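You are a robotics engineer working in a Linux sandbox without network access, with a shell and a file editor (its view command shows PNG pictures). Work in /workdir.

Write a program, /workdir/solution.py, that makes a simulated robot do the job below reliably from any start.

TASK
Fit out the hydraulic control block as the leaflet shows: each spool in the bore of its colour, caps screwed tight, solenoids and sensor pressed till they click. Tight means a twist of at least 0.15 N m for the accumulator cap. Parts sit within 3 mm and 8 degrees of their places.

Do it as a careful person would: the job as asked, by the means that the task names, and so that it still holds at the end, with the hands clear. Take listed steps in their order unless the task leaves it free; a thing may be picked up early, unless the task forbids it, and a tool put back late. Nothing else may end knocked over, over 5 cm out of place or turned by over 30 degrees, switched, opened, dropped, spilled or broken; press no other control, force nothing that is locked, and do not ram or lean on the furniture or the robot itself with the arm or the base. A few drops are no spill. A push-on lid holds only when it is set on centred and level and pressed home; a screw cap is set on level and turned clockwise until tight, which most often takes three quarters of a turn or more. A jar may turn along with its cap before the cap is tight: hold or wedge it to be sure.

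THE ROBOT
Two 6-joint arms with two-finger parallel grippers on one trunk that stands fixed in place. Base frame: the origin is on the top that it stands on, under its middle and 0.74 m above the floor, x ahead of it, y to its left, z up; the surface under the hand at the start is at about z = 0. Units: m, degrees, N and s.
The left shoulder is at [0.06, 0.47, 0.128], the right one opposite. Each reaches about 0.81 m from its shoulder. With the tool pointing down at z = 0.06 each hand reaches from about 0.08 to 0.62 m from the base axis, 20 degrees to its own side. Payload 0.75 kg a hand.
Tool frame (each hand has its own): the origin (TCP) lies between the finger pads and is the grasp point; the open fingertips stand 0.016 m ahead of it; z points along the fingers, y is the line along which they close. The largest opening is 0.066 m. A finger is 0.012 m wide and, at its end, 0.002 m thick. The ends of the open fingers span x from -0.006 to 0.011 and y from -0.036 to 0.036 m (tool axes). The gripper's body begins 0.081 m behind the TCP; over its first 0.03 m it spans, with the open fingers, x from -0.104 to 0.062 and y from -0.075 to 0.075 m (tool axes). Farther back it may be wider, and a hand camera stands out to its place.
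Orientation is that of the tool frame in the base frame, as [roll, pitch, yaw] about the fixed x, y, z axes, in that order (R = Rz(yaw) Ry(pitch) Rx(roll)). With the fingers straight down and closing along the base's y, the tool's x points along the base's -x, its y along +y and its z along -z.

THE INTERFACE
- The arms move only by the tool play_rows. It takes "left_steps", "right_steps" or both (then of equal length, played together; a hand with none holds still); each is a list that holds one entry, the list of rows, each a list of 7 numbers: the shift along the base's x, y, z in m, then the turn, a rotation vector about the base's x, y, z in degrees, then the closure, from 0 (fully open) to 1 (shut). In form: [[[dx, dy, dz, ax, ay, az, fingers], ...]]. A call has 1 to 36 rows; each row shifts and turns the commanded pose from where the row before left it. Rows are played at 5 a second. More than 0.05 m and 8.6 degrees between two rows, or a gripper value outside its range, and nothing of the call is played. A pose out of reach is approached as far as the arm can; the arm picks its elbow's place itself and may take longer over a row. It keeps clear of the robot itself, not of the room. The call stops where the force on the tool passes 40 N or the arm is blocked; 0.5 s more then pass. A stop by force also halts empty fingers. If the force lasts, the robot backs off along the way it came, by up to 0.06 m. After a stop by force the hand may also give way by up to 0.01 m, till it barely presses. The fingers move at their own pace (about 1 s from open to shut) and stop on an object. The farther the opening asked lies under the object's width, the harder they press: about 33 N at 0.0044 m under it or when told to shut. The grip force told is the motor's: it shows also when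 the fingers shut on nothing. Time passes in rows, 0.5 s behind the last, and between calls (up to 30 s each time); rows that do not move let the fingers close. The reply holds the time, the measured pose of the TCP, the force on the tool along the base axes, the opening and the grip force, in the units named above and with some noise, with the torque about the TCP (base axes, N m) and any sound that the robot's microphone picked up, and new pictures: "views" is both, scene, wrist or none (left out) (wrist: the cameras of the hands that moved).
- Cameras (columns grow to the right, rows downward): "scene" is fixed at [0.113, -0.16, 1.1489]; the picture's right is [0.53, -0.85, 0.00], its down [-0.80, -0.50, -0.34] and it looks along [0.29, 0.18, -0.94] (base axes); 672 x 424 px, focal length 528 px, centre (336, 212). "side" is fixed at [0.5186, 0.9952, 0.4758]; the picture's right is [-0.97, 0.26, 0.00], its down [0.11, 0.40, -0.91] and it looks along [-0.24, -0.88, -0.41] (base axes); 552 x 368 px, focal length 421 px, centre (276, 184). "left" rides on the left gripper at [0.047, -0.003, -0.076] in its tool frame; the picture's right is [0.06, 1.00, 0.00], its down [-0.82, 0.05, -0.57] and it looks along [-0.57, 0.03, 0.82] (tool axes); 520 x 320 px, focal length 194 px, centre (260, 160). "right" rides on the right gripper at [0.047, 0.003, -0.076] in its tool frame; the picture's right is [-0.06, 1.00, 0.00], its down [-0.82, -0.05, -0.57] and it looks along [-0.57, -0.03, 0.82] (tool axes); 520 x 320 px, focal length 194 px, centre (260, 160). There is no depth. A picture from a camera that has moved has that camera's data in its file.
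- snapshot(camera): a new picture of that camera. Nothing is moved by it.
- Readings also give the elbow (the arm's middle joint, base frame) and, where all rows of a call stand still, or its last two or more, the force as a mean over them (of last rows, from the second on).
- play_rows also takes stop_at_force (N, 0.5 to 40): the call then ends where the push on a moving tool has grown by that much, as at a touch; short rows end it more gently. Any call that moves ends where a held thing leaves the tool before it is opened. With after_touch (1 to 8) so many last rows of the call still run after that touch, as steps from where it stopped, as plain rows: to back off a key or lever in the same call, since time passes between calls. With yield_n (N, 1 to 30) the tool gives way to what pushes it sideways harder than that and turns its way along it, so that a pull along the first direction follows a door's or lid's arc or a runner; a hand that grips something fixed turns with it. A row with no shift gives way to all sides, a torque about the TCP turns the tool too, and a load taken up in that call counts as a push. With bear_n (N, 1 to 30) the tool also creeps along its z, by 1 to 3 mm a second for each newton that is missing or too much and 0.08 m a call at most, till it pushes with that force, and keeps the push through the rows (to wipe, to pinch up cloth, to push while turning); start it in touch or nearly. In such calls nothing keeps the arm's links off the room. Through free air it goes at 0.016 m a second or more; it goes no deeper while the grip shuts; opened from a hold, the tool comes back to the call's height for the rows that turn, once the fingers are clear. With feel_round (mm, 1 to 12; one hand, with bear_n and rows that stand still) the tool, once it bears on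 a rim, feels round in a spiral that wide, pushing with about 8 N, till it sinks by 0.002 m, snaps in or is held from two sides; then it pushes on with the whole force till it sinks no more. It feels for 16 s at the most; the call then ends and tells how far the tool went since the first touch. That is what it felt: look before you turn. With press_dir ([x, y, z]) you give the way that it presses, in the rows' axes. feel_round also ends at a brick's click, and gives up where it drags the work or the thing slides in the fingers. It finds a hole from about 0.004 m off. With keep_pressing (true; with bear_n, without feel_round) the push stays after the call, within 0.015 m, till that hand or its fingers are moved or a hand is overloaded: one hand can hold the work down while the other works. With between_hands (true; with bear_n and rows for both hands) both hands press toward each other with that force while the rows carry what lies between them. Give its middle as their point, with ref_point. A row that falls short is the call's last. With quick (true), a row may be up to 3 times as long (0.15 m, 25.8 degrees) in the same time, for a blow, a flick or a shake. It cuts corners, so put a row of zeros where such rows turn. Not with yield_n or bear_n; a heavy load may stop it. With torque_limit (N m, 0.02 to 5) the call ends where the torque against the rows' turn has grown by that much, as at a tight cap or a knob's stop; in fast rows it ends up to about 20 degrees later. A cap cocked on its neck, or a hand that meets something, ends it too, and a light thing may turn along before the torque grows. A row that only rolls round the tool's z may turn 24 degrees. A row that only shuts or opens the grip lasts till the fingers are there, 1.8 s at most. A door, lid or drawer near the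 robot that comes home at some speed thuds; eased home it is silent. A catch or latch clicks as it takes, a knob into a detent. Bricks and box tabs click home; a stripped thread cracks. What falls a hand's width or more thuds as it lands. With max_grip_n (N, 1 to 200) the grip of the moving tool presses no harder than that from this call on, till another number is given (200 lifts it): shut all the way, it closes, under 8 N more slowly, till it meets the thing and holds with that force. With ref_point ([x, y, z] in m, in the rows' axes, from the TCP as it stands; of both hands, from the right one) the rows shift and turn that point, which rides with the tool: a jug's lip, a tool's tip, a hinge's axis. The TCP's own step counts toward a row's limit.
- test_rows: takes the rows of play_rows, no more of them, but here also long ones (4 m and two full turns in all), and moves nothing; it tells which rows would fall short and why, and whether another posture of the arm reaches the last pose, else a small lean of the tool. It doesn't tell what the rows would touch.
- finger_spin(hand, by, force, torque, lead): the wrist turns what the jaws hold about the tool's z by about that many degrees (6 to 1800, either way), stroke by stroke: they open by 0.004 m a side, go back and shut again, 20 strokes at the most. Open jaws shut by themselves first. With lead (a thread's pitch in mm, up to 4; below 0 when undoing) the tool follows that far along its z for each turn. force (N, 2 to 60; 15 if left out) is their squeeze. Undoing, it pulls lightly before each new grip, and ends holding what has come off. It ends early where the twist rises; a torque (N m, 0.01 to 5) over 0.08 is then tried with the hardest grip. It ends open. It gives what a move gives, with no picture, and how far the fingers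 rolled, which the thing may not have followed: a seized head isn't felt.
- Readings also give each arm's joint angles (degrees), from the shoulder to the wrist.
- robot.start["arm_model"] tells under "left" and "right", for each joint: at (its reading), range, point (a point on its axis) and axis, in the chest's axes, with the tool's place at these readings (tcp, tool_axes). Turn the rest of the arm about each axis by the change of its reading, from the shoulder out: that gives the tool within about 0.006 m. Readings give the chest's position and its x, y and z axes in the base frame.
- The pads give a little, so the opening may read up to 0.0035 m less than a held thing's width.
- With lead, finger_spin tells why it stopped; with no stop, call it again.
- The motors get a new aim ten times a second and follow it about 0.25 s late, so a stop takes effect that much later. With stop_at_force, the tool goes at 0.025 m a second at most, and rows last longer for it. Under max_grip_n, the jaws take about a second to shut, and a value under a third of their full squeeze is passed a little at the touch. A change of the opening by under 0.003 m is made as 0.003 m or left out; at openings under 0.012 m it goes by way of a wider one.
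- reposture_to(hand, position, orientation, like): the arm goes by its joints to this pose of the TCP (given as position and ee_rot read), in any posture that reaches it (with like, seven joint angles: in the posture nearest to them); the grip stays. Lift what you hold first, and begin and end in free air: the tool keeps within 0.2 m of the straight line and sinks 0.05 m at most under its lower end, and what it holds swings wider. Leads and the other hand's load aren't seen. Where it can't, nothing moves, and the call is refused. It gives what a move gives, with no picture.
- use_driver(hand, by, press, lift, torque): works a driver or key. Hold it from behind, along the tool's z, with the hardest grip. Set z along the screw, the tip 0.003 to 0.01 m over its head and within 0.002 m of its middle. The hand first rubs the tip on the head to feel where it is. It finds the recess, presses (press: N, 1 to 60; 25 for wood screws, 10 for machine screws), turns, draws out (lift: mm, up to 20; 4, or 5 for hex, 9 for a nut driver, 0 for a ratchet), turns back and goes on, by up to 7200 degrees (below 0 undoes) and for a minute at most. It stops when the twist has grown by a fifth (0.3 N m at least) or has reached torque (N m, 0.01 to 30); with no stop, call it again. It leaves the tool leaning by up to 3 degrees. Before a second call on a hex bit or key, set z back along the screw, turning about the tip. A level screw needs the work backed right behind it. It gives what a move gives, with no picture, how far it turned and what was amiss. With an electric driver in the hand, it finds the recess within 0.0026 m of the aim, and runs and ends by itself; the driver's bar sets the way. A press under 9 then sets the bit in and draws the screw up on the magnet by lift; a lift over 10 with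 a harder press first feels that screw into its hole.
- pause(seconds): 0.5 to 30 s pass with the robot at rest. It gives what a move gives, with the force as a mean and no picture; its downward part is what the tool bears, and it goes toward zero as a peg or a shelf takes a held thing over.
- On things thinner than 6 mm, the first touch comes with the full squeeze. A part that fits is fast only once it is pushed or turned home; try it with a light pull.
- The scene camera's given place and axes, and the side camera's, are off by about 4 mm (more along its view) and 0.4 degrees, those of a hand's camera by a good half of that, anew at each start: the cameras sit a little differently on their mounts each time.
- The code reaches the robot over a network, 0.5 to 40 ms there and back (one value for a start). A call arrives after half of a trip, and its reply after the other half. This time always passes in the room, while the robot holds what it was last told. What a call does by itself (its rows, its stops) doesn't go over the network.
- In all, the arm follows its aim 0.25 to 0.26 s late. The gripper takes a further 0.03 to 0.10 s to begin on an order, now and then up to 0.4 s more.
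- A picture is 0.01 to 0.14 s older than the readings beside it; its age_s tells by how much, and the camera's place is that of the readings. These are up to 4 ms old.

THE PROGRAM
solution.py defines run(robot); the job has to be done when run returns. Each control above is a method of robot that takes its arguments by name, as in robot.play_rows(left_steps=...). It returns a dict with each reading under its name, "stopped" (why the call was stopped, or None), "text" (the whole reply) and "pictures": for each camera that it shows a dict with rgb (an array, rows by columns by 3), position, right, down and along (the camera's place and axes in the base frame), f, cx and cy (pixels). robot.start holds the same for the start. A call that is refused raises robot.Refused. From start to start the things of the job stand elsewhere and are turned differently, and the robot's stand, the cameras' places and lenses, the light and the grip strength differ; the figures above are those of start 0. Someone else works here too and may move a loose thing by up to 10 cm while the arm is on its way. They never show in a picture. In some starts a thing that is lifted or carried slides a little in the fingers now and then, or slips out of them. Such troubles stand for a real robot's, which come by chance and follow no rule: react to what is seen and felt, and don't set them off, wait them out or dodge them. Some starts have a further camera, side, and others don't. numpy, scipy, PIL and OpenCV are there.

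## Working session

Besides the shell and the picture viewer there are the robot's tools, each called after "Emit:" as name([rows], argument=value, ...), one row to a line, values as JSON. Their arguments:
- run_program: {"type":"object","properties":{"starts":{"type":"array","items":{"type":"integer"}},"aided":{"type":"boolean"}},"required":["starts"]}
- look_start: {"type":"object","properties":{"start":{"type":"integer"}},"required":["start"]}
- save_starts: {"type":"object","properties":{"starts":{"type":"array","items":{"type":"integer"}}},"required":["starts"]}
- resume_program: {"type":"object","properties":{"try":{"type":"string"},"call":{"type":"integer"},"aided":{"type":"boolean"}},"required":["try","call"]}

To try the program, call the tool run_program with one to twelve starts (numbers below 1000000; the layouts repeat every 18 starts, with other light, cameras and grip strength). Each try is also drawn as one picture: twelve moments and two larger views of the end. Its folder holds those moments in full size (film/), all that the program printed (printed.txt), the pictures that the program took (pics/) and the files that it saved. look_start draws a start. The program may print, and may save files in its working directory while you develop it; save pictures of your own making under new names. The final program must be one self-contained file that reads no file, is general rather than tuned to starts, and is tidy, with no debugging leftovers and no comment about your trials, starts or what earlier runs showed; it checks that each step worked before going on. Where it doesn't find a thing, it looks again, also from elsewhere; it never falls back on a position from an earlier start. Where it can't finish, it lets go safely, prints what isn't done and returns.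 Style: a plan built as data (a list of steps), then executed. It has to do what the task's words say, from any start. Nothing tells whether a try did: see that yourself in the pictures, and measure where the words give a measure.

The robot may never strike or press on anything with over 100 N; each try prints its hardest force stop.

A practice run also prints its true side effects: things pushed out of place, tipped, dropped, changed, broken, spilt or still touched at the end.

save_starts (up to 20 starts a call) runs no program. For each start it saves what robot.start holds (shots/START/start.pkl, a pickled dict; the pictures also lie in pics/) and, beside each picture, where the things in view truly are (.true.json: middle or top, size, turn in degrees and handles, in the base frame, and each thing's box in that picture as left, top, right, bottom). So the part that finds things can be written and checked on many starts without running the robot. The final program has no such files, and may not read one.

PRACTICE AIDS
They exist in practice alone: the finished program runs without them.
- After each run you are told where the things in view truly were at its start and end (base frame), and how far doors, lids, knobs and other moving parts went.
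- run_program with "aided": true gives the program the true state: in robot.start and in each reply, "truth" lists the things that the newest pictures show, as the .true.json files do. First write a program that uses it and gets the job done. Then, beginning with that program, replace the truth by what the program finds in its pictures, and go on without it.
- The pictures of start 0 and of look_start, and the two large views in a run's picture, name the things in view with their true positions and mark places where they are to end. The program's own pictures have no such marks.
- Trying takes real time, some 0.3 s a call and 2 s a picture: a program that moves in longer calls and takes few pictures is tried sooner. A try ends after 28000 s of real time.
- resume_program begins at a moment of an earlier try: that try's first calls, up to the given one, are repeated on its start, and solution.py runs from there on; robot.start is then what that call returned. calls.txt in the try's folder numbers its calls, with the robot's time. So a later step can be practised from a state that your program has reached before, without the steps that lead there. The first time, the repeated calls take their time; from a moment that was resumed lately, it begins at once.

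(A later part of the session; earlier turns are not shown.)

```bash
cd /workdir && cat src/d_arm.py src/e_parts.py
```

```text
# ---------------------------------------------------------------- the arms

OPENING = 66 * MM
ROW_SHIFT, ROW_TURN, MOST_ROWS = 0.045, 8 * DEG, 36
FOOT_ZONE = 0.2, 0.16  # radius and height round an arm's foot, where the robot may refuse a posture
STIFFNESS = np.array([200, 190, 300, 100, 200, 6.4])  # of the joints, in N m per radian


class Trouble(Exception):
    """Something didn't go as it should."""


class NoWay(Trouble):
    """An arm has no free way to where it should go."""


def closure_for(gap):
    return float(np.clip(1 - gap / OPENING, 0, 1))


def ramp(start, end, step=0.3 * DEG):
    return list(np.linspace(start, end, int(np.abs(end - start).max() / step) + 2)[1:])


class Link:
    """The robot, its newest reply and the sounds that it has heard."""

    def __init__(self, robot):
        self.robot, self.reply, self.heard = robot, robot.start, ""

    def call(self, control, **arguments):
        try:
            reply = getattr(self.robot, control)(**arguments)
        except self.robot.Refused as refusal:
            raise Trouble(f"{control} was refused: {refusal}") from None
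        if "left_position" in reply:
            self.reply = reply
        self.heard += str(reply.get("heard", ""))
        return reply


class Arm:
    """One arm, moved by its true poses. Joint angles are always those that the motors read.

    `command` is the pose that the motors were last told, or None where a stop has left it unknown.
    `load` is the part that the hand has taken, in the tool frame."""

    def __init__(self, link, hand):
        self.link, self.hand = link, hand
        start = link.reply
        self.kinematics = Kinematics(start["arm_model"][hand], start["chest position"])
        self.calibration = Calibration(self.kinematics, self.reading, View.of(start["pictures"][hand]))
        self.command, self.closure, self.load = None, 0.0, None

    def read(self, name):
        return self.link.reply[f"{self.hand}_{name}"]

    @property
    def reading(self):
        return np.array(self.read("position")), Rotation.from_euler("xyz", self.read("ee_rot"), True).as_matrix()

    @property
    def joints(self):
        return self.kinematics.inverse(*self.reading)

    @property
    def pose(self):
        return self.calibration.tool(self.joints)

    @property
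    def gap(self):
        return self.read("finger_gap")

    @property
    def twist(self):
        return abs(self.read("ft_torque") @ self.reading[1][:, 2])

    def place(self, point, q=None):
        """Where a point of the tool frame is."""
        position, axes = self.calibration.tool(self.joints if q is None else q)
        return position + axes @ point

    def holds(self, kind):
        return self.closure == 1 and -4 * MM < self.gap - kind.width < 1.5 * MM

    def radius(self, point):
        return np.hypot(*(point - self.kinematics.shoulder)[:2])

    def solve(self, position, axes, nearest=FOOT_ZONE[0]):
        """Joint angles for a true pose that the arm takes with ease, or None."""
        q = self.calibration.joints(position, axes)
        low, high = np.array([[-60, -60, 26, -110, 12, -165], [72, 66, 160, 110, 120, 165]]) * DEG
        if q is None or (q < low).any() or (q > high).any():
            return None
        _, wrist, tool, _ = self.kinematics.chain(q)
        return q if self.radius(wrist) > 0.17 and (self.radius(tool) > nearest or tool[2] > FOOT_ZONE[1]) else None

    def line(self, start, end, step):
        """Joint angles along the straight line between two true poses, or None."""
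        turn = to_rotvec(end[1] @ start[1].T)
        count = int(max(np.linalg.norm(end[0] - start[0]) / step, np.linalg.norm(turn) / (150 * DEG * step))) + 1
        path = [self.calibration.joints(start[0] + (end[0] - start[0]) * t, from_rotvec(turn * t) @ start[1])
                for t in np.arange(1, count + 1) / count]
        return None if any(q is None for q in path) else path

    def rows(self, path, stretch=1):
        """Rows that take the command through the given joint angles. They are rounded as the robot would round them."""
        rows = []
        for position, axes in map(self.kinematics.forward, path):
            shift, turn = position - self.command[0], to_rotvec(axes @ self.command[1].T)
            count = int(max(np.linalg.norm(shift) / ROW_SHIFT, np.linalg.norm(turn) / ROW_TURN) / stretch) + 1
            shift, turn = np.round(shift / count, 4), np.round(turn / count / DEG, 2)
            rows += [[*shift.tolist(), *turn.tolist(), self.closure]] * count
            self.command = self.command[0] + count * shift, from_rotvec(count * turn * DEG) @ self.command[1]
        return rows

    def play(self, rows, **options):
        """Plays rows and tells whether they ran to their end."""
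        for first in range(0, len(rows), MOST_ROWS):
            reply = self.link.call("play_rows", **{f"{self.hand}_steps": [rows[first:first + MOST_ROWS]]}, **options)
            if reply["stopped"] or any("out of reach" in key for key in reply):
                self.command = None
                return False
        return True

    def still(self, count=1):
        return [[0.0] * 6 + [self.closure]] * count

    def lag(self, q, way):
        """How far the joints stay beyond their command after moving up (way 1) or down (-1), or at rest (0)."""
        _, wrist, position, _ = self.kinematics.chain(q)
        inner, outer = self.radius(wrist), self.radius(position)
        sag = [0, 2.6 * inner + 0.85 * outer - 0.3, 0.42,
               -0.5 * np.sin(q[3]) * np.sin(q[4]) * np.sin(q[1] + q[2]), 0.65 * (outer - inner), 0]
        friction = [0.17, 0.25 + 1.7 * inner, 0.47, 0.15, 0.3, 0.15]
        return (np.array(sag) - way * np.array(friction)) * DEG

    def leading(self, path):
        """Commands that run ahead of a path by the joints' lag, and one that then holds its end."""
        commands, last, way = [], self.joints, np.zeros(6)
        for q in path:
            moves = np.abs(q - last) > 0.06 * DEG
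            way, last = np.where(moves, np.sign(q - last), way), np.where(moves, q, last)
            commands.append(q - self.lag(q, way))
        return commands + [commands[-1], path[-1] - self.lag(path[-1], 0)]

    def follow(self, path):
        """Goes through joint angles, and slows down before the end so as not to swing past it."""
        if self.command is None:
            self.take_command()
        *_, before, end = self.joints, *path
        halvings = np.arange(1, np.log2(max(np.abs(end - before).max() / (0.07 * DEG), 1)) / 1.3)
        path = [*path[:-1], *(end + (before - end) * 0.4 ** k for k in halvings), end]
        if not self.play(self.rows(self.leading(path))):
            reason = self.link.reply["stopped"]
            raise Trouble(f"the {self.hand} arm was {reason}") if reason else NoWay(f"the {self.hand} arm fell short")

    def admits(self, path):
        """Asks the robot whether the hand may come from above and go through these joint angles."""
        if self.command is None:
            self.take_command()
        command, above = self.command, self.raised(path[0], 0.2)[-1]
        rows = self.rows(self.leading([*np.linspace(self.joints, above, 6)[1:], *path]), 10)
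        self.command = command
        return not any("fall short" in key for key in self.link.call("test_rows", **{f"{self.hand}_steps": [rows]}))

    def glide(self, start, end, step=6 * MM):
        """Follows the straight line between two true poses."""
        path = self.line(start, end, step)
        if path is None:
            raise Trouble(f"the {self.hand} arm can't reach that far")
        self.follow(path)

    def swung(self, q, point, height):
        """The posture in which the shoulder alone has brought a point of the tool frame to a height, and that point."""
        for _ in range(3):
            place = self.place(point, q)
            q = q + np.eye(6)[1] * (place[2] - height) / self.radius(place)
        return q, place

    def swing(self, point, height):
        """Moves the shoulder alone, which keeps the other joints just where their friction holds them."""
        self.follow(ramp(self.joints, self.swung(self.joints, point, height)[0]))

    def press(self, q, point, force):
        """Goes to a posture in which a point of the tool frame touches something, and pushes it straight down."""
        levers = np.array([self.place(point, q + step) - self.place(point, q) for step in np.eye(6) * MM])[:, 2] / MM
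        self.follow(ramp(self.joints, q) + ramp(q, q - force * levers / STIFFNESS))

    def rolled(self, q, angle):
        """The posture with the tool rolled to this angle, which grows clockwise as the wrist sees it."""
        return np.r_[q[:5], angle * self.kinematics.signs[5]]

    def centre(self, point, target):
        """Nudges the wrist till a swing of the shoulder would bring a point of the tool frame to the target."""
        for _ in range(4):
            q = self.joints
            place, *beside = (self.swung(q + step, point, target[2])[1][:2] for step in (0, *np.eye(6)[3:5] * DEG))
            if np.linalg.norm(place - target[:2]) < 0.5 * MM:
                break
            turns = np.linalg.solve((beside - place).T, target[:2] - place)
            self.follow([q + np.clip(turns, -2, 2) @ np.eye(6)[3:5] * DEG * 0.85])

    def back_off(self, shift):
        """Shifts the tool from wherever it is commanded to."""
        self.play([[*(shift / 4).tolist(), 0.0, 0.0, 0.0, self.closure]] * 4)
        self.command = None

    def take_command(self):
        """Holds the present pose by an absolute order, so that the command is known again."""
        position, axes = self.kinematics.forward(self.joints - self.lag(self.joints, 0))
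        position, angles = position.round(4), Rotation.from_matrix(axes).as_euler("xyz", True).round(1)
        self.link.call("reposture_to", hand=self.hand, position=position.tolist(), orientation=angles.tolist(),
                       like=list(self.read("joint angles")))
        self.command = position, Rotation.from_euler("xyz", angles, True).as_matrix()

    def room(self, q, shape, solids, enough=0.04):
        """The room left around the hand, shaped as given, and the forearm."""
        elbow, wrist, position, axes = self.calibration.chain(q)
        links = np.vstack([np.linspace(elbow, wrist, 8), np.linspace(wrist, position - 0.145 * axes[:, 2], 3)])
        return min(room_for(shape[0] @ axes.T + position, shape[1], solids, enough),
                   room_for(links, np.full(len(links), 40 * MM), solids, enough))

    def raised(self, q, height):
        """A way up from a posture until the TCP is that high, drawn in where the reach demands it."""
        position, axes = self.calibration.tool(q)
        if position[2] >= height:
            return [q]
        inward = unit((self.kinematics.shoulder - position) * [1, 1, 0])
        for pull in np.arange(0, 0.16, 0.03):
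            top = position + UP * (height - position[2]) + pull * inward
            if self.solve(top, axes) is not None:
                return [q] + (self.line((position, axes), (top, axes), 0.025) or [])
        return [q]

    def route(self, goal, shape, solids, margin):
        """The lowest free way from here to the goal that crosses over all that may lie on the bench, or None."""
        start = self.joints
        ends = [min(margin, room - 0.3 * abs(room) - MM) for room in (self.room(q, shape, solids) for q in (start, goal))]
        for height in (0.09, 0.11, 0.13, 0.15, 0.17, 0.2, 0.24, 0.28, 0.33):
            up, down = self.raised(start, height), self.raised(goal, height)[::-1]
            count = int(np.max(np.abs(down[0] - up[-1]) / [4, 4, 5, 7, 7, 7]) / DEG) + 1
            across = np.linspace(up[-1], down[0], 2 * count + 1)
            legs = (across, solids + [CLUTTER], margin), (up[1:], solids, ends[0]), (down[:-1], solids, ends[1])
            if all(self.room(q, shape, near, margin) >= least for leg, near, least in legs for q in leg):
                return up[1:] + list(across[2::2]) + down[1:]
        return None

    def grip(self, gap, **options):
        if closure_for(gap) != self.closure:
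            self.closure = closure_for(gap)
            self.play(self.still(2), **options)

    def look(self):
        reply = self.link.call("snapshot", camera=self.hand)
        view = View.of(reply["pictures"][self.hand])
        view.hand, view.joints, view.gap = self.hand, self.joints, self.gap
        return self.calibration.prepare(view)

    def aim(self, point, azimuth, tilt, distance, row=70):
        """The tool pose that shows a point at the given row of the picture's middle column."""
        axes = tool_axes(azimuth, tilt)
        offset, camera = self.calibration.camera(np.zeros(3), axes)
        return point - distance * camera @ unit([0, (row - 160) / 194, 1]) - offset, axes

# ---------------------------------------------------------------- the parts

@dataclass(frozen=True)
class Kind:
    """A turned part. Its sections, from the foot that goes into the bore, are (length, radius, colour) in mm.

    `grip` is how far over the foot the fingertips take it and `entry` how deep they may put it in. One that stays in
    sight ends `seat` deep. `ends` is the colour of its end faces, and one that `lies` is no good at standing."""
    name: str
    grip: float
    entry: float
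    sections: tuple
    seat: float = None
    ends: str = None
    lies: bool = False

    @cached_property
    def steps(self):
        """Where the sections begin and end, from the middle."""
        ends = np.cumsum([0] + [s[0] for s in self.sections]) * MM
        return ends - ends[-1] / 2

    @cached_property
    def radii(self):
        return np.array([s[1] for s in self.sections]) * MM

    @property
    def length(self):
        return 2 * self.steps[-1]

    @property
    def radius(self):
        return self.radii.max()

    @property
    def width(self):
        """The width between the fingertips."""
        return 2 * self.radii[np.searchsorted(self.steps, self.grip - self.length / 2) - 1]

    @property
    def colours(self):
        return [section[2] for section in self.sections] + [self.ends] * (self.ends is not None)

    @property
    def reversible(self):
        return len(self.sections) == 1

    @property
    def resting_axes(self):
        """The ways it can stand, and ways it can lie."""
        standing = [UP] + [-UP] * (not self.reversible)
        return standing, [heading(a) for a in np.arange(0, 180 * len(standing), 22.5) * DEG]


KINDS = {kind.name: kind for kind in (
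    Kind("accumulator spring", 13.5 * MM, 10 * MM, ((22, 10, "orange"),)),
    Kind("piston", 11 * MM, 9 * MM, ((16, 11.5, "steel"),), ends="white"),
    Kind("cap", 11.5 * MM, 2 * MM, ((6, 11, "steel"), (13.3, 15, "grey"), (0.7, 14.3, "grey")), seat=6.5 * MM, ends="pale"),
    Kind("valve spring", 12.5 * MM, 10 * MM, ((20, 7, "wire"),)),
    *(Kind(f"{colour} spool", 18 * MM, 11 * MM, ((34, 7.5, colour),)) for colour in COLOURS),
    Kind("solenoid", 25 * MM, 7 * MM, ((9.5, 7.5, "steel"), (29, 14, "gold"), (5, 13.5, "black"), (9.5, 6, "black")),
         seat=8 * MM, lies=True),
    Kind("strainer", 22 * MM, 11 * MM, ((23, 9.5, "mesh"), (13, 9.5, "white")), seat=22 * MM),
    Kind("sensor", 26 * MM, 13 * MM, ((14, 4.75, "gold"), (5, 9.5, "gold"), (15, 8.5, "teal"), (7, 6, "teal")),
         seat=14 * MM, lies=True))}


def frame_about(axis):
    """Some axes whose z is the given one; unless that is upright, their y is level."""
    y = unit(np.cross(UP, axis) if abs(axis[2]) < 0.99 else np.cross(axis, [1.0, 0, 0]))
    return np.stack([np.cross(y, axis), y, axis], 1)


@dataclass(eq=False)
class Part:
    """A part at a place. Its axis points from its foot to its head."""
    kind: Kind
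    centre: np.ndarray
    axis: np.ndarray

    @classmethod
    def resting(cls, kind, x, y, axis, ground=0.0):
        part = cls(kind, np.array([x, y, 0.0]), np.asarray(axis, float))
        part.centre[2] = ground + part.depth(part.axis[2])
        return part

    @classmethod
    def entered(cls, kind, mouth, depth):
        return cls(kind, mouth + UP * (kind.length / 2 - depth), UP)

    def depth(self, rise):
        """How far the part reaches below its middle when its axis rises by this much."""
        rise = np.asarray(rise)[..., None]
        ends = np.maximum(-rise * self.kind.steps[:-1], -rise * self.kind.steps[1:])
        return (ends + self.kind.radii * np.sqrt(np.maximum(1 - rise ** 2, 0))).max(-1)

    def point(self, height):
        """The point of the axis at a height over the foot."""
        return self.centre + (height - self.kind.length / 2) * self.axis

    def moved(self, position, axes):
        """The part in the base frame, if it is given in a frame with this pose."""
        return Part(self.kind, position + axes @ self.centre, axes @ self.axis)

    def seen_from(self, position, axes):
        return Part(self.kind, (self.centre - position) @ axes, self.axis @ axes)

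    def solids(self):
        steps, axes = self.kind.steps, frame_about(self.axis)
        return [Solid(self.centre + self.axis * (a + b) / 2, axes, np.array([r, r, (b - a) / 2]), r)
                for a, b, r in zip(steps, steps[1:], self.kind.radii)]

    def meets(self, other):
        """Whether the other part's middle lies in this one, so that both can only be one and the same."""
        return min(solid.distance(other.centre) for solid in self.solids()) < 0.5 * other.kind.radius

    def rims(self):
        """Points round the ends of the sections."""
        ring = np.array([heading(a) for a in np.arange(0, 360, 45) * DEG])
        return np.vstack([(ring * s.half[0] + end * s.half * UP) @ s.axes.T + s.centre for s in self.solids() for end in (-1, 1)])

    def cast(self, origin, rays, swell=0.0):
        """How many ray lengths away each ray meets the part (inf if it doesn't), on which section, and if on an end."""
        start = origin - self.centre
        z0, dz = start @ self.axis, rays @ self.axis + 1e-12
        a, b = (rays * rays).sum(-1) - dz * dz + 1e-12, rays @ start - z0 * dz
        steps, radii = self.kind.steps[:, None], self.kind.radii[:, None] + swell
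        square = b * b - a * (start @ start - z0 * z0 - radii ** 2)
        root, low, high = np.sqrt(np.maximum(square, 0)), (steps[:-1] - swell - z0) / dz, (steps[1:] + swell - z0) / dz
        wall, end = (-b - root) / a, np.minimum(low, high)
        enter, leave = np.maximum(wall, end), np.minimum((-b + root) / a, np.maximum(low, high))
        enter = np.where((square > 0) & (enter < leave), enter, np.inf)
        section = enter.argmin(0)
        return enter.min(0), section, (end > wall)[section, np.arange(len(rays))]
```

```bash
cd /workdir && cat src/h_find.py src/f_colour.py
```

```text
# ---------------------------------------------------------------- finding parts

# How much each label speaks for a surface of a colour.
MATCH = {
    "red": dict(red=1, orange=0.3, grey=0.2, rough=0.2, black=0.3),
    "orange": dict(orange=1, red=0.3, gold=0.3, grey=0.3, rough=0.4, black=0.6, bench=-0.6),
    "gold": dict(gold=1, orange=0.5, white=0.3, grey=0.3, rough=0.2, black=0.3),
    "green": dict(green=1, teal=0.2, grey=0.2, rough=0.2, black=0.3),
    "teal": dict(teal=1, green=0.2, grey=0.2, rough=0.2, black=0.3),
    "blue": dict(blue=1, grey=0.2, rough=0.2, black=0.3),
    "wire": dict(white=0, grey=0.4, rough=1, black=0.7, bench=-0.4),
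    "steel": dict(white=0.3, grey=0.8, rough=0.8, black=0.9, bench=-0.4),
    "mesh": dict(white=0.7, grey=1, rough=0.9, black=0.9, bench=-0.5),
    "white": dict(white=1, grey=0.5, rough=0.3),
    "grey": dict(white=0, grey=1, rough=0.5, black=0.9),
    "pale": dict(white=0.75, grey=1, rough=0.5, black=0.9),
    "black": dict(grey=0.6, rough=0.5, black=1, bench=-0.8),
    "glare": dict.fromkeys(LABELS[WHITE:], 0.8)}
MATCH = {colour: np.float32([row.get(label, {"hidden": 0, "bench": -1}.get(label, -0.3)) for label in LABELS])
         for colour, row in MATCH.items()}


def hide_furniture(view, tall, trays, fitted=()):
    """Leaves labels only where loose parts can show; the trays count as bench."""
    labels, on_tray = view.labels, covered(view, [replace(tray, half=tray.half + 2 * MM) for tray in trays])
    labels[on_tray & (labels == WHITE)] = HIDDEN
    labels[on_tray & (labels == TRAY)] = BENCH
    labels[labels == TRAY] = GREY
    labels[covered(view, [replace(solid, half=solid.half + MM) for solid in tall])] = HIDDEN
    for part in fitted:
        hide_part(view, part)
    return view


def hide_all_but_top(view, block, fitted):
    """Leaves labels only for what lies on the block. That shows by its edges, as the top is smooth but for bores and rings."""
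    for part in fitted:
        hide_part(view, part)
    rows, columns = view.labels.shape
    spots = view.on_plane(np.stack(np.meshgrid(np.arange(columns), np.arange(rows)), -1), BLOCK_TOP)
    local = (spots - [*block[:2], 0]) @ rot_z(block[2])
    top = (np.abs(local[..., :2]) < BLOCK_HALF - 2.5 * MM).all(-1) & (view.labels != HIDDEN)
    plain = top & (clearance(~view.free) > 4)
    for name, (*_, mouth) in LAYOUT.items():
        radius = np.linalg.norm(local - BORES[name], axis=-1)
        plain &= (radius > mouth * MM + 0.5 * MM) & ((np.abs(radius - RING_RADIUS) > 2.5 * MM) | (name not in COLOURS))
    plain = clearance(~plain) > 2.5
    image = cv2.GaussianBlur(np.log(view.rgb.astype(np.float32) + 25), (0, 0), 0.8)
    slope = np.hypot(*np.gradient(image, axis=(0, 1))).max(-1)
    edges = plain & (slope > max(0.035, 4.5 * np.median(np.r_[slope[plain], 0])))
    edges &= cv2.blur(edges.astype(np.float32), (7, 7)) > 0.2
    reach = 20 * MM * view.f / np.maximum((spots - view.position) @ view.axes[:, 2], 0.05)
    thing = clearance(clearance(edges) > reach) > reach
    thing = top & (clearance(clearance(~thing) > reach / 6) <= reach / 6)
    view.labels = np.where(thing, np.where(view.labels < WHITE, GREY, view.labels), plain * BENCH).astype(np.uint8)
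    return view


class Template:
    """Points of a part and of a rim around it, with what the labels of some views count for there."""

    def __init__(self, part, views, fineness=11):
        self.part, self.probes, kind = part, [], part.kind
        step = np.sqrt(2 * kind.radius * kind.length) / fineness
        count = int((np.hypot(kind.length / 2, kind.radius) + 5 * MM) / step)
        square = plane_grid(*[np.arange(-count, count + 1) * step] * 2, 0).reshape(-1, 3) @ rot_z(0.5)
        sides = np.array([MATCH[section[2]] for section in kind.sections])
        ends = sides if kind.ends is None else np.array([MATCH[kind.ends]] * len(sides))
        around = -np.maximum(np.maximum(sides, ends).max(0), 0) ** 2
        shares = np.array([min(1, 0.2 / np.linalg.norm(part.centre - view.position)) ** 2 for view in views])
        for view, share in zip(views, shares / shares.sum()):
            sight = part.centre - view.position
            rays = sight + square @ frame_about(unit(sight)).T
            far, section, on_end = part.cast(view.position, rays)
            inner, outer = (part.cast(view.position, rays, swell)[0] for swell in (1 * MM, 4 * MM))
            face, rim = np.isfinite(far), np.isfinite(outer) & ~np.isfinite(inner)
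            points = np.vstack([rays[face] * far[face, None], rays[rim] * (outer[rim, None] + 4 * MM / np.linalg.norm(sight))])
            worth = np.vstack([np.where(on_end[face, None], ends[section[face]], sides[section[face]]),
                               np.tile(around * 0.7 * face.sum() / max(rim.sum(), 1), (rim.sum(), 1))])
            self.probes.append((view, points - sight, worth, face.sum(), share * (step / MM) ** 2))
        self.area = sum(faces * weight for *_, faces, weight in self.probes)

    def scores(self, shifts, turns=None):
        """For each shift, with its turn about the middle: the area that fits, and the area that isn't hidden."""
        fitting, showing = 0.0, 0.0
        for view, points, worth, faces, weight in self.probes:
            points = points if turns is None else points @ turns.transpose(0, 2, 1)
            pixels = view.project(points + (self.part.centre + shifts)[:, None])
            labels = sample(view.labels, pixels, cv2.INTER_NEAREST, cv2.BORDER_CONSTANT)
            fitting += weight * worth[np.arange(len(worth)), labels].sum(1)
            showing += weight * (labels[:, :faces] != HIDDEN).sum(1)
        return fitting, showing

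    def score(self):
        fitting, showing = self.scores(np.zeros((1, 3)))
        return fitting[0], fitting[0] / (showing[0] + 0.1 * self.area)

    def worth(self, shifts, turns):
        return 60 * self.scores(shifts, turns)[0] / self.area


def still_there(part, view):
    """Whether a view shows the part at its place. Its ends may glare in any colour."""
    return max(Template(replace(part, kind=replace(part.kind, ends=ends)), [view]).score()[1] for ends in (None, "glare")) > 0.2


def clear_round(mouth, view):
    """Whether a view of the block's top shows nothing lying round a bore."""
    spots = plane_grid(*(np.arange(-0.03, 0.03, MM) + middle for middle in mouth[:2]), BLOCK_TOP)
    return (sample(view.labels, view.project(spots), cv2.INTER_NEAREST, cv2.BORDER_CONSTANT) > BENCH).sum() < 100


def refine(part, model, views, doubt, shift, turn):
    """The pose near the part's own at which its model fits the views best. `doubt` prices unlikely centres and axes."""
    rng = np.random.default_rng(0)
    spread = np.diag(np.array([shift, shift, shift, turn, turn, turn]) ** 2)
    for number in range(9):
        if number % 3 == 0:
            template, mean = model(part, views), np.zeros(6)
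        tries = rng.multivariate_normal(mean, spread, 160, method="eigh")
        turns = Rotation.from_rotvec(np.cross(template.part.axis, tries[:, 3:])).as_matrix()
        value = template.worth(tries[:, :3], turns) - doubt(template.part.centre + tries[:, :3], turns @ template.part.axis)
        best = tries[np.argsort(-value)[:24]]
        spread = 0.7 * (best - mean).T @ (best - mean) / len(best) + 0.2 * spread
        mean = best.mean(0)
        part = Part(part.kind, template.part.centre + mean[:3],
                    from_rotvec(np.cross(template.part.axis, mean[3:])) @ template.part.axis)
    return part


def surprise(miss, usual):
    """The price of a miss, which grows only slowly once it is far more than usual."""
    return 1.5 * np.log1p((miss / usual) ** 2)


def resting_doubt(part, trays):
    """Parts touch the ground and stand or lie flat, unless a tray bears them or they are partly in a bore."""
    ground = ground_under(part.centre)
    by_tray = any(tray.distance(part.centre * [1, 1, 0]) < part.kind.length / 2 for tray in trays)
    low, high = (-0.7 * part.kind.length, 0) if ground else (0, TRAY_TOP)

    def doubt(centres, axes):
        gap, rise = centres[:, 2] - part.depth(axes[:, 2]) - ground, np.arcsin(np.clip(np.abs(axes[:, 2]), 0, 1))
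        slant = np.minimum(rise, np.pi / 2 - rise)
        if ground or by_tray:
            return surprise(gap, 2 * MM) + 0.5 * surprise(slant, 4 * DEG) + ((gap - gap.clip(low, high)) / MM) ** 2
        return (gap / (1.5 * MM)) ** 2 + (slant / (3 * DEG)) ** 2

    return doubt


def best_views(views, point, most=5):
    """The nearest views that show a point, from unlike directions."""
    star = point + np.vstack([np.zeros(3), np.eye(3), -np.eye(3)]) * 8 * MM
    shown = {view: (sample(view.labels, view.project(star), cv2.INTER_NEAREST, cv2.BORDER_CONSTANT) != HIDDEN).mean()
             for view in views}
    chosen = []
    for view in sorted((v for v in views if shown[v] > 0.4), key=lambda v: np.linalg.norm(v.position - point) / shown[v]):
        if all(unit(view.position - point) @ unit(other.position - point) < np.cos(10 * DEG) for other in chosen):
            chosen.append(view)
    return chosen[:most]


def sightings(views, low, high, ground):
    """The points just over the ground where the views agree that a small thing is, with the labels that show there."""
    points = plane_grid(*(np.arange(a - 0.05, b + 0.05, 2 * MM) for a, b in zip(low, high)), ground + 10 * MM)
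    votes = cv2.GaussianBlur(label_votes(views, points), (0, 0), 1.5)
    share = votes[..., WHITE:].sum(-1) / (votes.sum(-1) + 0.1)
    fullness = cv2.GaussianBlur(share, (0, 0), 2)
    no_bench = cv2.morphologyEx(np.uint8(votes[..., BENCH] < 0.4 * votes.sum(-1)), cv2.MORPH_OPEN, np.ones((35, 35)))
    peaks = (share > 0.45) & (fullness == cv2.dilate(fullness, np.ones((9, 9)))) & ((no_bench == 0) | (ground > 0))
    peaks &= ((points[..., :2] > low) & (points[..., :2] < high)).all(-1)
    return list(zip(points[peaks], cv2.blur(votes, (7, 7))[peaks]))


def guesses(kind, point, views, trays):
    """The best fits of a kind near a point, standing and lying."""
    span = np.linspace(-1, 1, 9) * max(9 * MM, 0.35 * kind.length)
    shifts = plane_grid(span, span, 0).reshape(-1, 3)

    def placed(axis):
        part = Part.resting(kind, *point[:2], axis, ground_under(point))
        fitting, showing = Template(part, views, 7).scores(shifts)
        best = fitting.argmax()
        return fitting[best], fitting[best] / (showing[best] + 1), replace(part, centre=part.centre + shifts[best])

    fits = [max(map(placed, axes), key=lambda fit: fit[0]) for axes in kind.resting_axes]
    return [refine(part, Template, views, resting_doubt(part, trays), 2 * MM, 8 * DEG)
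            for fitting, share, part in fits if share > 0.15 and fitting > 0.75 * max(fit[0] for fit in fits)]


def hide_part(view, part):
    view.labels[covered(view, [replace(solid, half=solid.half + MM) for solid in part.solids()])] = HIDDEN


def find_parts(views, low, high, ground, trays, kinds):
    """The loose parts between two corners of the bench or of the block's top, each with the share of it that fits."""
    views = [replace(view, labels=view.labels.copy()) for view in views]
    templates = []
    for point, votes in sightings(views, low, high, ground):
        near = best_views(views, point)
        for kind in kinds if near else ():
            if np.max([MATCH[colour] for colour in kind.colours], 0)[WHITE:] @ votes[WHITE:] > 0.4 * votes[WHITE:].sum():
                templates += [Template(part, near) for part in guesses(kind, point, near, trays)]
    found = []
    while templates:
        scores = [template.score() for template in templates]
        likely = [1.2 if t.part.axis[2] > 0.95 and not t.part.kind.lies else 1 for t in templates]
        best = int(np.argmax(np.multiply(likely, [max(share, 0) * fitting for fitting, share in scores])))
        part, share = templates.pop(best).part, scores[best][1]
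        if share > 0.25:
            found.append((part, share))
            for view in views:
                hide_part(view, part)
            templates = [template for template in templates if not part.meets(template.part)]
    return found


def edge_points(part, eye):
    """Points on the edges of a part that show from a place, with the edges' directions there."""
    points, tangents, frame = [], [], frame_about(part.axis)
    sight = (eye - part.centre) @ frame
    for low, high, radius in zip(part.kind.steps, part.kind.steps[1:], part.kind.radii):
        ring = np.array([heading(a) for a in np.arange(0, 2 * np.pi, 1.2 * MM / radius)])
        for height in (low, high):
            points.append(radius * ring + height * UP)
            tangents.append(np.cross(UP, ring))
        grazing = np.arccos(min(radius / np.hypot(*sight[:2]), 1))
        for side in (-1, 1) if grazing else ():
            heights = np.arange(low + 0.6 * MM, high, 1.2 * MM)[:, None]
            points.append(radius * heading(np.arctan2(sight[1], sight[0]) + side * grazing) + heights * UP)
            tangents.append(np.tile(UP, (len(heights), 1)))
    points, tangents = part.centre + np.vstack(points) @ frame.T, np.vstack(tangents) @ frame.T
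    shows = part.cast(eye, points - eye, -0.1 * MM)[0] > 0.995
    return points[shows], tangents[shows]


class Edges:
    """The edges of a part in some views, with how sharply the pictures change across them nearby."""
    OFFSETS = np.arange(-14, 14.01, 0.25)

    def __init__(self, part, views):
        self.part, self.probes = part, []
        for view in views:
            points, tangents = edge_points(part, view.position)
            pixels = view.project(points)
            along = view.project(points + MM * tangents) - pixels
            along /= np.linalg.norm(along, axis=1, keepdims=True) + 1e-9
            normals = along[:, ::-1] * [1, -1]
            lines = pixels[:, None] + self.OFFSETS[:, None] * normals[:, None]
            image = cv2.GaussianBlur(np.log(view.rgb.astype(np.float32) + 25), (0, 0), 0.6)
            change = sum(sample(image, lines + side * along[:, None] + step * normals[:, None]) * step
                         for side in (-1, 0, 1) for step in (-0.6, 0.6))
            sharp = np.linalg.norm(change, axis=-1).astype(np.float32)
            sharp = (sharp / (cv2.dilate(sharp, np.ones((1, 17))) + 0.15)) ** 2
            self.probes.append((view, points - part.centre, pixels, normals, np.where(view.sees(lines), sharp, 0.3)))

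    def worth(self, shifts, turns):
        """For each shift, with its turn about the middle, how well the edges fit, up to 100."""
        total = 0.0
        for view, points, pixels, normals, sharp in self.probes:
            moved = view.project(points @ turns.transpose(0, 2, 1) + (self.part.centre + shifts)[:, None])
            columns = (((moved - pixels) * normals).sum(-1) - self.OFFSETS[0]) / 0.25
            total += sample(sharp, np.stack([columns, np.broadcast_to(np.arange(len(points)), columns.shape)], -1)).mean(1)
        return 100 * total / len(self.probes)


def edge_fit(part, views, across=0.0, heights=(0.0,)):
    """How well a part's edges fit at best, within so far across and at these heights over its place, and that place."""
    span = np.linspace(-across, across, 2 * int(across / MM) + 1)
    shifts = np.vstack([plane_grid(span, span, height).reshape(-1, 3) for height in heights])
    fit = Edges(part, views).worth(shifts, np.tile(np.eye(3), (len(shifts), 1, 1)))
    return fit.max(), replace(part, centre=part.centre + shifts[fit.argmax()])


def settle(part, views):
    """The pose that the edges show of a part on the block, however it lies near the given place, and how well they fit."""
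    starts = (Part.resting(part.kind, *part.centre[:2], axis, BLOCK_TOP) for axes in part.kind.resting_axes for axis in axes)
    fits = sorted((edge_fit(start, views, 8 * MM, np.array([0, -3, -7]) * MM) for start in starts), key=lambda fit: -fit[0])
    doubt = resting_doubt(part, [])
    fits = [edge_fit(refine(start, Edges, views, doubt, MM, turn), views) for _, start in fits[:3] for turn in (3 * DEG, 12 * DEG)]
    return max(fits, key=lambda fit: fit[0] - doubt(fit[1].centre[None], fit[1].axis[None])[0])[::-1]


def polish(part, views, trays):
    """The pose of a resting part made exact by its edges."""
    resting = resting_doubt(part, trays)

    def doubt(centres, axes):
        return (resting(centres, axes) + (np.linalg.norm(centres - part.centre, axis=1) / (1.5 * MM)) ** 2
                + (np.linalg.norm(axes - part.axis, axis=1) / (5 * DEG)) ** 2)

    return refine(part, Edges, views, doubt, MM, 2.5 * DEG)


def measure_held(held, view, camera):
    """A held part's pose in the tool frame, where the camera has this place, and how well its edges fit.

    The picture tells little of its distance, so that stays as it was unless the part has plainly slid."""
    view, sight = replace(view, position=camera[0], axes=camera[1]), unit((held.centre - camera[0]) * [1, 0, 1])
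    ways = np.array([np.cross([0, 1, 0], sight), [0, 1, 0], sight])
    spans = np.arange(-7, 7.1, 0.7) * MM, np.array([-0.5, 0, 0.5]) * MM, np.arange(-8, 8.1, 2) * MM, np.arange(-27, 28, 3) * DEG
    part = held
    for scale in (1, 0.3, 0.1):
        tries = np.stack(np.meshgrid(*spans), -1).reshape(-1, 4) * [scale, scale ** 0.5, scale, scale]
        shifts, turns = tries[:, :3] @ ways, Rotation.from_rotvec(tries[:, 3:] * [0, 1, 0]).as_matrix()
        centres, axes, fit = part.centre + shifts, turns @ part.axis, Edges(part, [view]).worth(shifts, turns)
        across, _, along = np.abs((centres - held.centre) @ ways.T).T
        doubt = ((centres[:, 1] / (0.6 * MM)) ** 2 + 2 * surprise(across, 1.5 * MM) + (along / np.maximum(MM, 0.7 * across)) ** 2
                 + 2 * surprise(np.cross(held.axis, axes)[:, 1], 2 * DEG))
        best = np.argmax(fit - doubt)
        part = Part(held.kind, centres[best], axes[best])
    return part, fit[best]

# ---------------------------------------------------------------- colours

BENCH_RGB = np.array([112.0, 124.0, 119.0])
LABELS = ("hidden", "bench", "tray", "white", "grey", "rough", "black", "red", "orange", "gold", "green", "teal", "blue")
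HIDDEN, BENCH, TRAY, WHITE, GREY, ROUGH, BLACK = range(7)
# For each vivid colour: the range of its hue in degrees and the least strength of its tint.
HUES = {"red": (-14, 25, 80), "orange": (-50, -14, 100), "gold": (-105, -50, 100), "green": (-158, -115, 75),
        "teal": (-200, -158, 75), "blue": (80, 140, 75)}


def shades(rgb):
    """Red and blue against green in thousandths, and the log of the brightness against the bench's."""
    total = rgb.sum(-1) + 30
    return (1000 * (rgb[..., 0] - rgb[..., 1]) / total, 1000 * (rgb[..., 2] - rgb[..., 1]) / total,
            np.log(total / float(BENCH_RGB.sum() + 30)))


def bench_colour(view):
    """The bench's colour in this picture, or None if little of it shows."""
    rows, columns = view.rgb.shape[:2]
    pixels = np.stack(np.meshgrid(np.arange(0, columns, 4), np.arange(0, rows, 4)), -1).reshape(-1, 2)
    x, y, _ = view.on_plane(pixels, 0).T
    rgb = sample(view.rgb, pixels)[view.sees(pixels) & (np.abs(x - 0.3) < 0.35) & (np.abs(y) < 0.62)].astype(float)
    red, blue, light = shades(rgb)
    rgb = rgb[(red < -12) & (red > -80) & (np.abs(blue + 15) < 40) & (light > -0.8)]
    return np.median(rgb, 0) if len(rgb) >= 100 else None


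def colour_cast(views):
    """The bench's colour as one camera shows it."""
    colours = [colour for colour in map(bench_colour, views) if colour is not None]
    return np.median(colours, 0) if colours else BENCH_RGB


def roughness(rgb):
    """How much fine detail each pixel has around it, such as the turns of a spring."""
    grey = cv2.cvtColor(rgb, cv2.COLOR_RGB2GRAY)
    smooth = cv2.medianBlur(grey, 5)
    return cv2.GaussianBlur(cv2.absdiff(grey, smooth) / (smooth + np.float32(30)), (0, 0), 1.2)


def label_pixels(view, cast):
    """Gives each pixel of the view one of the LABELS."""
    own = bench_colour(view)
    level = BENCH_RGB.sum() / (cast if own is None else own).sum()
    balance = np.float32(BENCH_RGB / cast * cast.sum() / BENCH_RGB.sum())
    rgb = cv2.GaussianBlur(view.rgb.astype(np.float32), (0, 0), 0.6)
    unclipped = np.clip((252 - rgb.max(-1, keepdims=True)) / 17, 0, 1)
    red, blue, light = shades(rgb * (1 + (balance - 1) * unclipped) * np.float32(level))
    free = np.ones(light.shape, bool) if view.free is None else view.free
    neutral = 0.6 * (red + 31) + 0.8 * (blue + 13)
    benchlike = (free & (np.hypot(red + 31, blue + 13) < 14)).astype(np.float32)
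    around = cv2.blur(light * benchlike, (31, 31)) / (cv2.blur(benchlike, (31, 31)) + 0.01)
    labels = np.full(light.shape, BENCH, np.uint8)
    labels[(neutral > 16) | (np.abs(light - around) > 0.27) | (light > 0.55)] = GREY
    labels[(labels == GREY) & (light > 0.35)] = WHITE
    labels[(labels == GREY) & (light - around < -0.4)] = BLACK
    labels[(red > -14) & (blue < -17) & (light > -0.5)] = TRAY
    labels[roughness(view.rgb) > np.where(labels <= TRAY, 0.06, 0.04)] = ROUGH
    tint, hue = np.hypot(red + 12, blue + 12), np.degrees(np.arctan2(blue, red))
    for name, (low, high, least) in HUES.items():
        labels[(tint > least) & ((hue - low) % 360 < high - low)] = LABELS.index(name)
    view.labels = labels * free
    return view
```

```bash
cd /workdir && cat dev.py build.py rl.py t_plan2.py par.sh so.sh
```

```text
# ======== dev only
import pickle, base64, zlib, traceback
np.set_printoptions(precision=2,suppress=True,linewidth=200)
STATE=None;DEVPLAN=None;BUDGET=1250
class Rec:
    """wraps the robot and logs all calls"""
    def __init__(s,robot): s.r=robot; s.start=robot.start; s.Refused=robot.Refused; s.log=[]; s.states={}
    def __getattr__(s,n):
        def f(**k):
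            if sum(l[0]!='test_rows' for l in s.log)>BUDGET: raise KeyError('budget')
            r=getattr(s.r,n)(**k)
            s.log.append((n,'',k,{**r,'pictures':{c:{a:b for a,b in p.items() if a!='rgb'} for c,p in r.get('pictures',{}).items()}}))
            ex={a:b for a,b in r.items() if not a.startswith(('left_','right_','chest','left joints','right joints')) and a not in('text','pictures','truth','time_s','camera','stops so far') and b}
            if ex and n not in('snapshot','test_rows'): P('     !',n,str(ex)[:400])
            return r
        return f
    def save(s): pickle.dump((s.start,s.log),open('log.pkl','wb'));pickle.dump(s.states,open('states.pkl','wb'))
OUT=None;REC=None;T0=time.time()
def P(*a):
    global OUT
    OUT=OUT or open('out.txt','w');print('%4d'%len(REC.log),*a,file=OUT,flush=True)
def lean_of(h): return round(float(np.degrees(np.arctan2(-h.axis[0],-h.axis[2]))),1)
def last_truth(): return next((r.get('truth') for n,_,_,r in REC.log[::-1] if n=='snapshot'),None) or []
def truth_in_hand(arm,h):
    p,R=arm.pose;T=[t for t in last_truth() if h.kind.name in t['name']]
    if not T: return ''
    t=min(T,key=lambda t:np.linalg.norm(t['centre']-p));return 'true %s tilt %s (mine %.0f)'%((np.array(t['centre'])-p)@R*1e3,t.get('tilt'),np.degrees(np.arccos((R@h.axis)[2])))
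def truth_near(arm,x):
    arm.look();return [(t['name'],((np.array(t['centre'])-x)*1e3).round(1).tolist(),t.get('tilt')) for t in last_truth() if 'centre' in t and np.hypot(*(t['centre']-x)[:2])<0.025]
def block_check(cell,arm,bore):
    v=arm.look();f=fine_fix(v,cell.block)
    if f is None: return 'no fix'
    b=v.position+v.axes@f.axes.T@(BORES[bore]-f.position);return 'fix %d %s'%(f.points,(b-cell.mouth(bore))*1e3)
def dump(job):
    c=job.cell;so=lambda s:(s.centre,s.axes,s.half,s.rounding);pa=lambda p:(p.kind.name,p.centre,p.axis)
    return dict(steps=list(job.steps),block=c.block,tall=[so(s) for s in c.tall],trays=[so(s) for s in c.trays],casts=c.casts,loose=[(pa(p),s) for p,s in c.loose.items()],
      fitted={b:pa(p) for b,p in c.fitted.items()},arms=[(a.calibration.errors,a.calibration.mount,a.command,a.closure,dict(a.kinematics.__dict__)) for a in c.arms],cams=list(c.link.robot.start['pictures']))
def restore(job,d):
    c=job.cell;pa=lambda p:Part(KINDS[p[0]],*p[1:])
    job.steps=d['steps'];c.block=d['block'];c.tall=[Solid(*s) for s in d['tall']];c.trays=[Solid(*s) for s in d['trays']];c.casts=d['casts'];c.margin=12*MM
    c.loose={pa(p):s for p,s in d['loose']};c.fitted={b:pa(p) for b,p in d['fitted'].items()}
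    for a,(e,m,cmd,cl,k) in zip(c.arms,d['arms']): a.kinematics.__dict__.update(k);a.calibration.set(e);a.calibration.mount=m;a.command=cmd;a.closure=cl
def checkpoint(job):
    REC.states[len(REC.log)]=dump(job);P('==',job.steps[0],'t%.0f real%.0f'%(job.cell.link.reply['time_s'],time.time()-T0));REC.save()
def run(robot):
    global REC
    REC=Rec(robot)
    if STATE:
        d,s0=pickle.loads(zlib.decompress(base64.b64decode(STATE)));REC.start={**s0,**{k:v for k,v in robot.start.items() if k not in('pictures','arm_model')}}
    try:
        job=Job(REC,DEVPLAN or PLAN)
        if STATE: restore(job,d);job.steps=list(DEVPLAN or job.steps)
        else: job.cell.prepare()
        experiment(job)
    except Exception: P(traceback.format_exc()[-1200:]);print('EXC')
    finally: REC.save()
def experiment(job): job.work();job.finish();P('DONE real%.0f'%(time.time()-T0));print('DONE')
"""build.py [--final] [--from RUN CALL] tails..."""
import sys,glob,pickle,base64,zlib,numpy as np
a=sys.argv[1:];src=''.join(open(f).read() for f in sorted(glob.glob('src/*.py')))
if a[:1]==['--final']: src=''.join(l for l in src.splitlines(True) if not l.rstrip().endswith('# dev'))
else:
    src+=open('dev.py').read()
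    if a[:1]==['--from']:
        d=pickle.load(open(f'runs/{a[1]}/states.pkl','rb'))[int(a[2])];s0=pickle.load(open(f'runs/{a[1]}/log.pkl','rb'))[0]
        s0={'arm_model':s0['arm_model'],'pictures':{c:{**p,'rgb':np.zeros((2,2,3),'u1')} for c,p in s0['pictures'].items()}}
        src+='STATE=%r\n'%base64.b64encode(zlib.compress(pickle.dumps((d,s0))));a=a[3:]
    for f in a: src+=open(f).read()
open('solution.py','w').write(src)
compile(src,'solution.py','exec')
"""offline helpers for runs made with dev.py"""
exec(open('/workdir/t_dbg.py').read().split("if __name__=='__main__':\n    ims")[0])
exec(open('/workdir/dev.py').read().split("def run(robot)")[0])
from PIL import Image
def P(*a): print(*a)
class Run:
    def __init__(s,name):
        s.dir=glob.glob(f'/workdir/runs/{name}*')[0];s.start,s.log=pickle.load(open(s.dir+'/log.pkl','rb'));s.states=pickle.load(open(s.dir+'/states.pkl','rb'))
        s.files=sorted(glob.glob(s.dir+'/pics/*.png'))
    def job(s,call):
        class R: start=s.start;Refused=KeyError
        j=Job(R,PLAN);k=max([k for k in s.states if k<=call] or [min(s.states)]);restore(j,s.states[k]);j.cell.link.reply=s.reply(call);return j
    def reply(s,call): return next((r for n,_,_,r in s.log[:call][::-1] if 'left_position' in r),s.start)
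    def snaps(s,a=0,b=9999): return [i+1 for i,(n,_,k,r) in enumerate(s.log) if n=='snapshot' and k['camera'] in HANDS and a<=i+1<=b]
    def pic(s,call):
        h=s.log[call-1][2]['camera'];o=[i for i in s.snaps() if s.log[i-1][2]['camera']==h];F=[f for f in s.files if f.endswith(f'_{h}.png')]
        F.sort(key=lambda f:int(f.split('/')[-1].split('_')[0]));return np.array(Image.open(F[len(F)-len(o)+o.index(call)]).convert('RGB'))
    def view(s,call,job=None):
        j=job or s.job(call);n,_,k,r=s.log[call-1];h=k['camera'];a=j.cell.arms[HANDS.index(h)];j.cell.link.reply=s.reply(call)
        j.cell.link.call=lambda *x,**y:{'pictures':{h:{**r['pictures'][h],'rgb':s.pic(call)}}}
        v=j.cell.labelled(a.look());v.arm=a;v.job=j;v.truth=r.get('truth');return v

def zoom(v,parts,c=None,size=240,r=0.028):
    c=parts[0].centre if c is None else c;u=v.project(c);k=size/2/(v.f*r/((c-v.position)@v.axes[:,2]))
    g=(np.stack(np.meshgrid(np.arange(size),np.arange(size)),-1)-size/2)/k+u
    im=(255*(sample(np.ascontiguousarray(v.rgb),g,cv2.INTER_CUBIC)/255)**0.7).astype('u1')
    for p,col in zip(parts,[(255,0,255),(0,255,255),(255,255,0)]*9):
        for x in (v.project(edge_points(p,v.position)[0])-u)*k+size/2: cv2.circle(im,tuple((x*8).astype(int).tolist()),5,col,-1,cv2.LINE_AA,3)
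    return im
def lab(v): return replace(v,rgb=PAL[v.labels].astype('u1'))
def pairs(V,parts,c=None,size=130,r=0.035): return [np.vstack([zoom(v,[],parts[0].centre if c is None else c,size,r),zoom(lab(v),parts,c,size,r)]) for v in V]
exec(open('rl.py').read())
exec(open('t_find2.py').read().split("if __name__")[0].split('\n',1)[1])
def simulate(j):
    c=j.cell;o=[];n=[0]
    def adm(self,path): n[0]+=1;return min(self.radius(self.kinematics.forward(q)[0])-0.03*abs(self.kinematics.forward(q)[1][:,1]@unit((self.kinematics.forward(q)[0]-self.kinematics.shoulder)*[1,1,0])) for q in path)>0.125
    Arm.admits=adm
    while j.steps:
        act,kn,bore=j.steps[0];k=KINDS[kn];txt=kn[:3]+':'
        if act=='put in':
          for _ in range(3):
            t=time.time();pl=j.planner(k,bore);parts=j.candidates(k);m=pl.plan(parts) or j.clearing(parts,bore);t=time.time()-t
            if m is None: txt+='NONE%s'%[p.centre[:2] for p in parts];break
            txt+='%s%s%d/%.0f'%('' if m.part.kind==k else '['+m.part.kind.name+']',m.take.arm.hand[0],lean_of(m.take.held),m.cost)+('(%.0fs)'%t if t>5 else '');del c.loose[m.part]
            if m.rest is None: txt+='d%.0f'%(entry_depth(m.take.held)*1e3);break
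            c.loose[m.rest]=1;txt+='>'
          if k.seat: c.fitted[bore]=Part.entered(k,c.mouth(bore),k.seat)
          o.append(txt)
        del j.steps[0]
    print('  ',' '.join(o),'asks',n[0])
for s in sys.argv[1:]:
    r,j,V=survey(f'022_start{s}');j.steps=list(PLAN);j.cell.loose=dict(find_parts(V,*j.cell.bench,0,j.cell.trays,KINDS.values()));t=time.time();print(s);simulate(j);print('   %.0fs'%(time.time()-t))
#!/bin/bash
# par.sh script "args1" "args2"
export OMP_NUM_THREADS=1 OPENBLAS_NUM_THREADS=1
python3 $1 $2 > o1.txt 2>&1 & python3 $1 $3 > o2.txt 2>&1; wait; cat o1.txt o2.txt
#!/bin/bash
# so.sh RUN [from] [to]
awk -v a=${2:-0} -v b=${3:-99999} '($1 ~ /^[0-9]+$/) && $1>=a && $1<=b' runs/$1*/out.txt | sed "s/np.float64//g; s/array//g; s/  */ /g; s/; the commanded pose is now the measured one.*//" | cut -c1-${W:-260}
```

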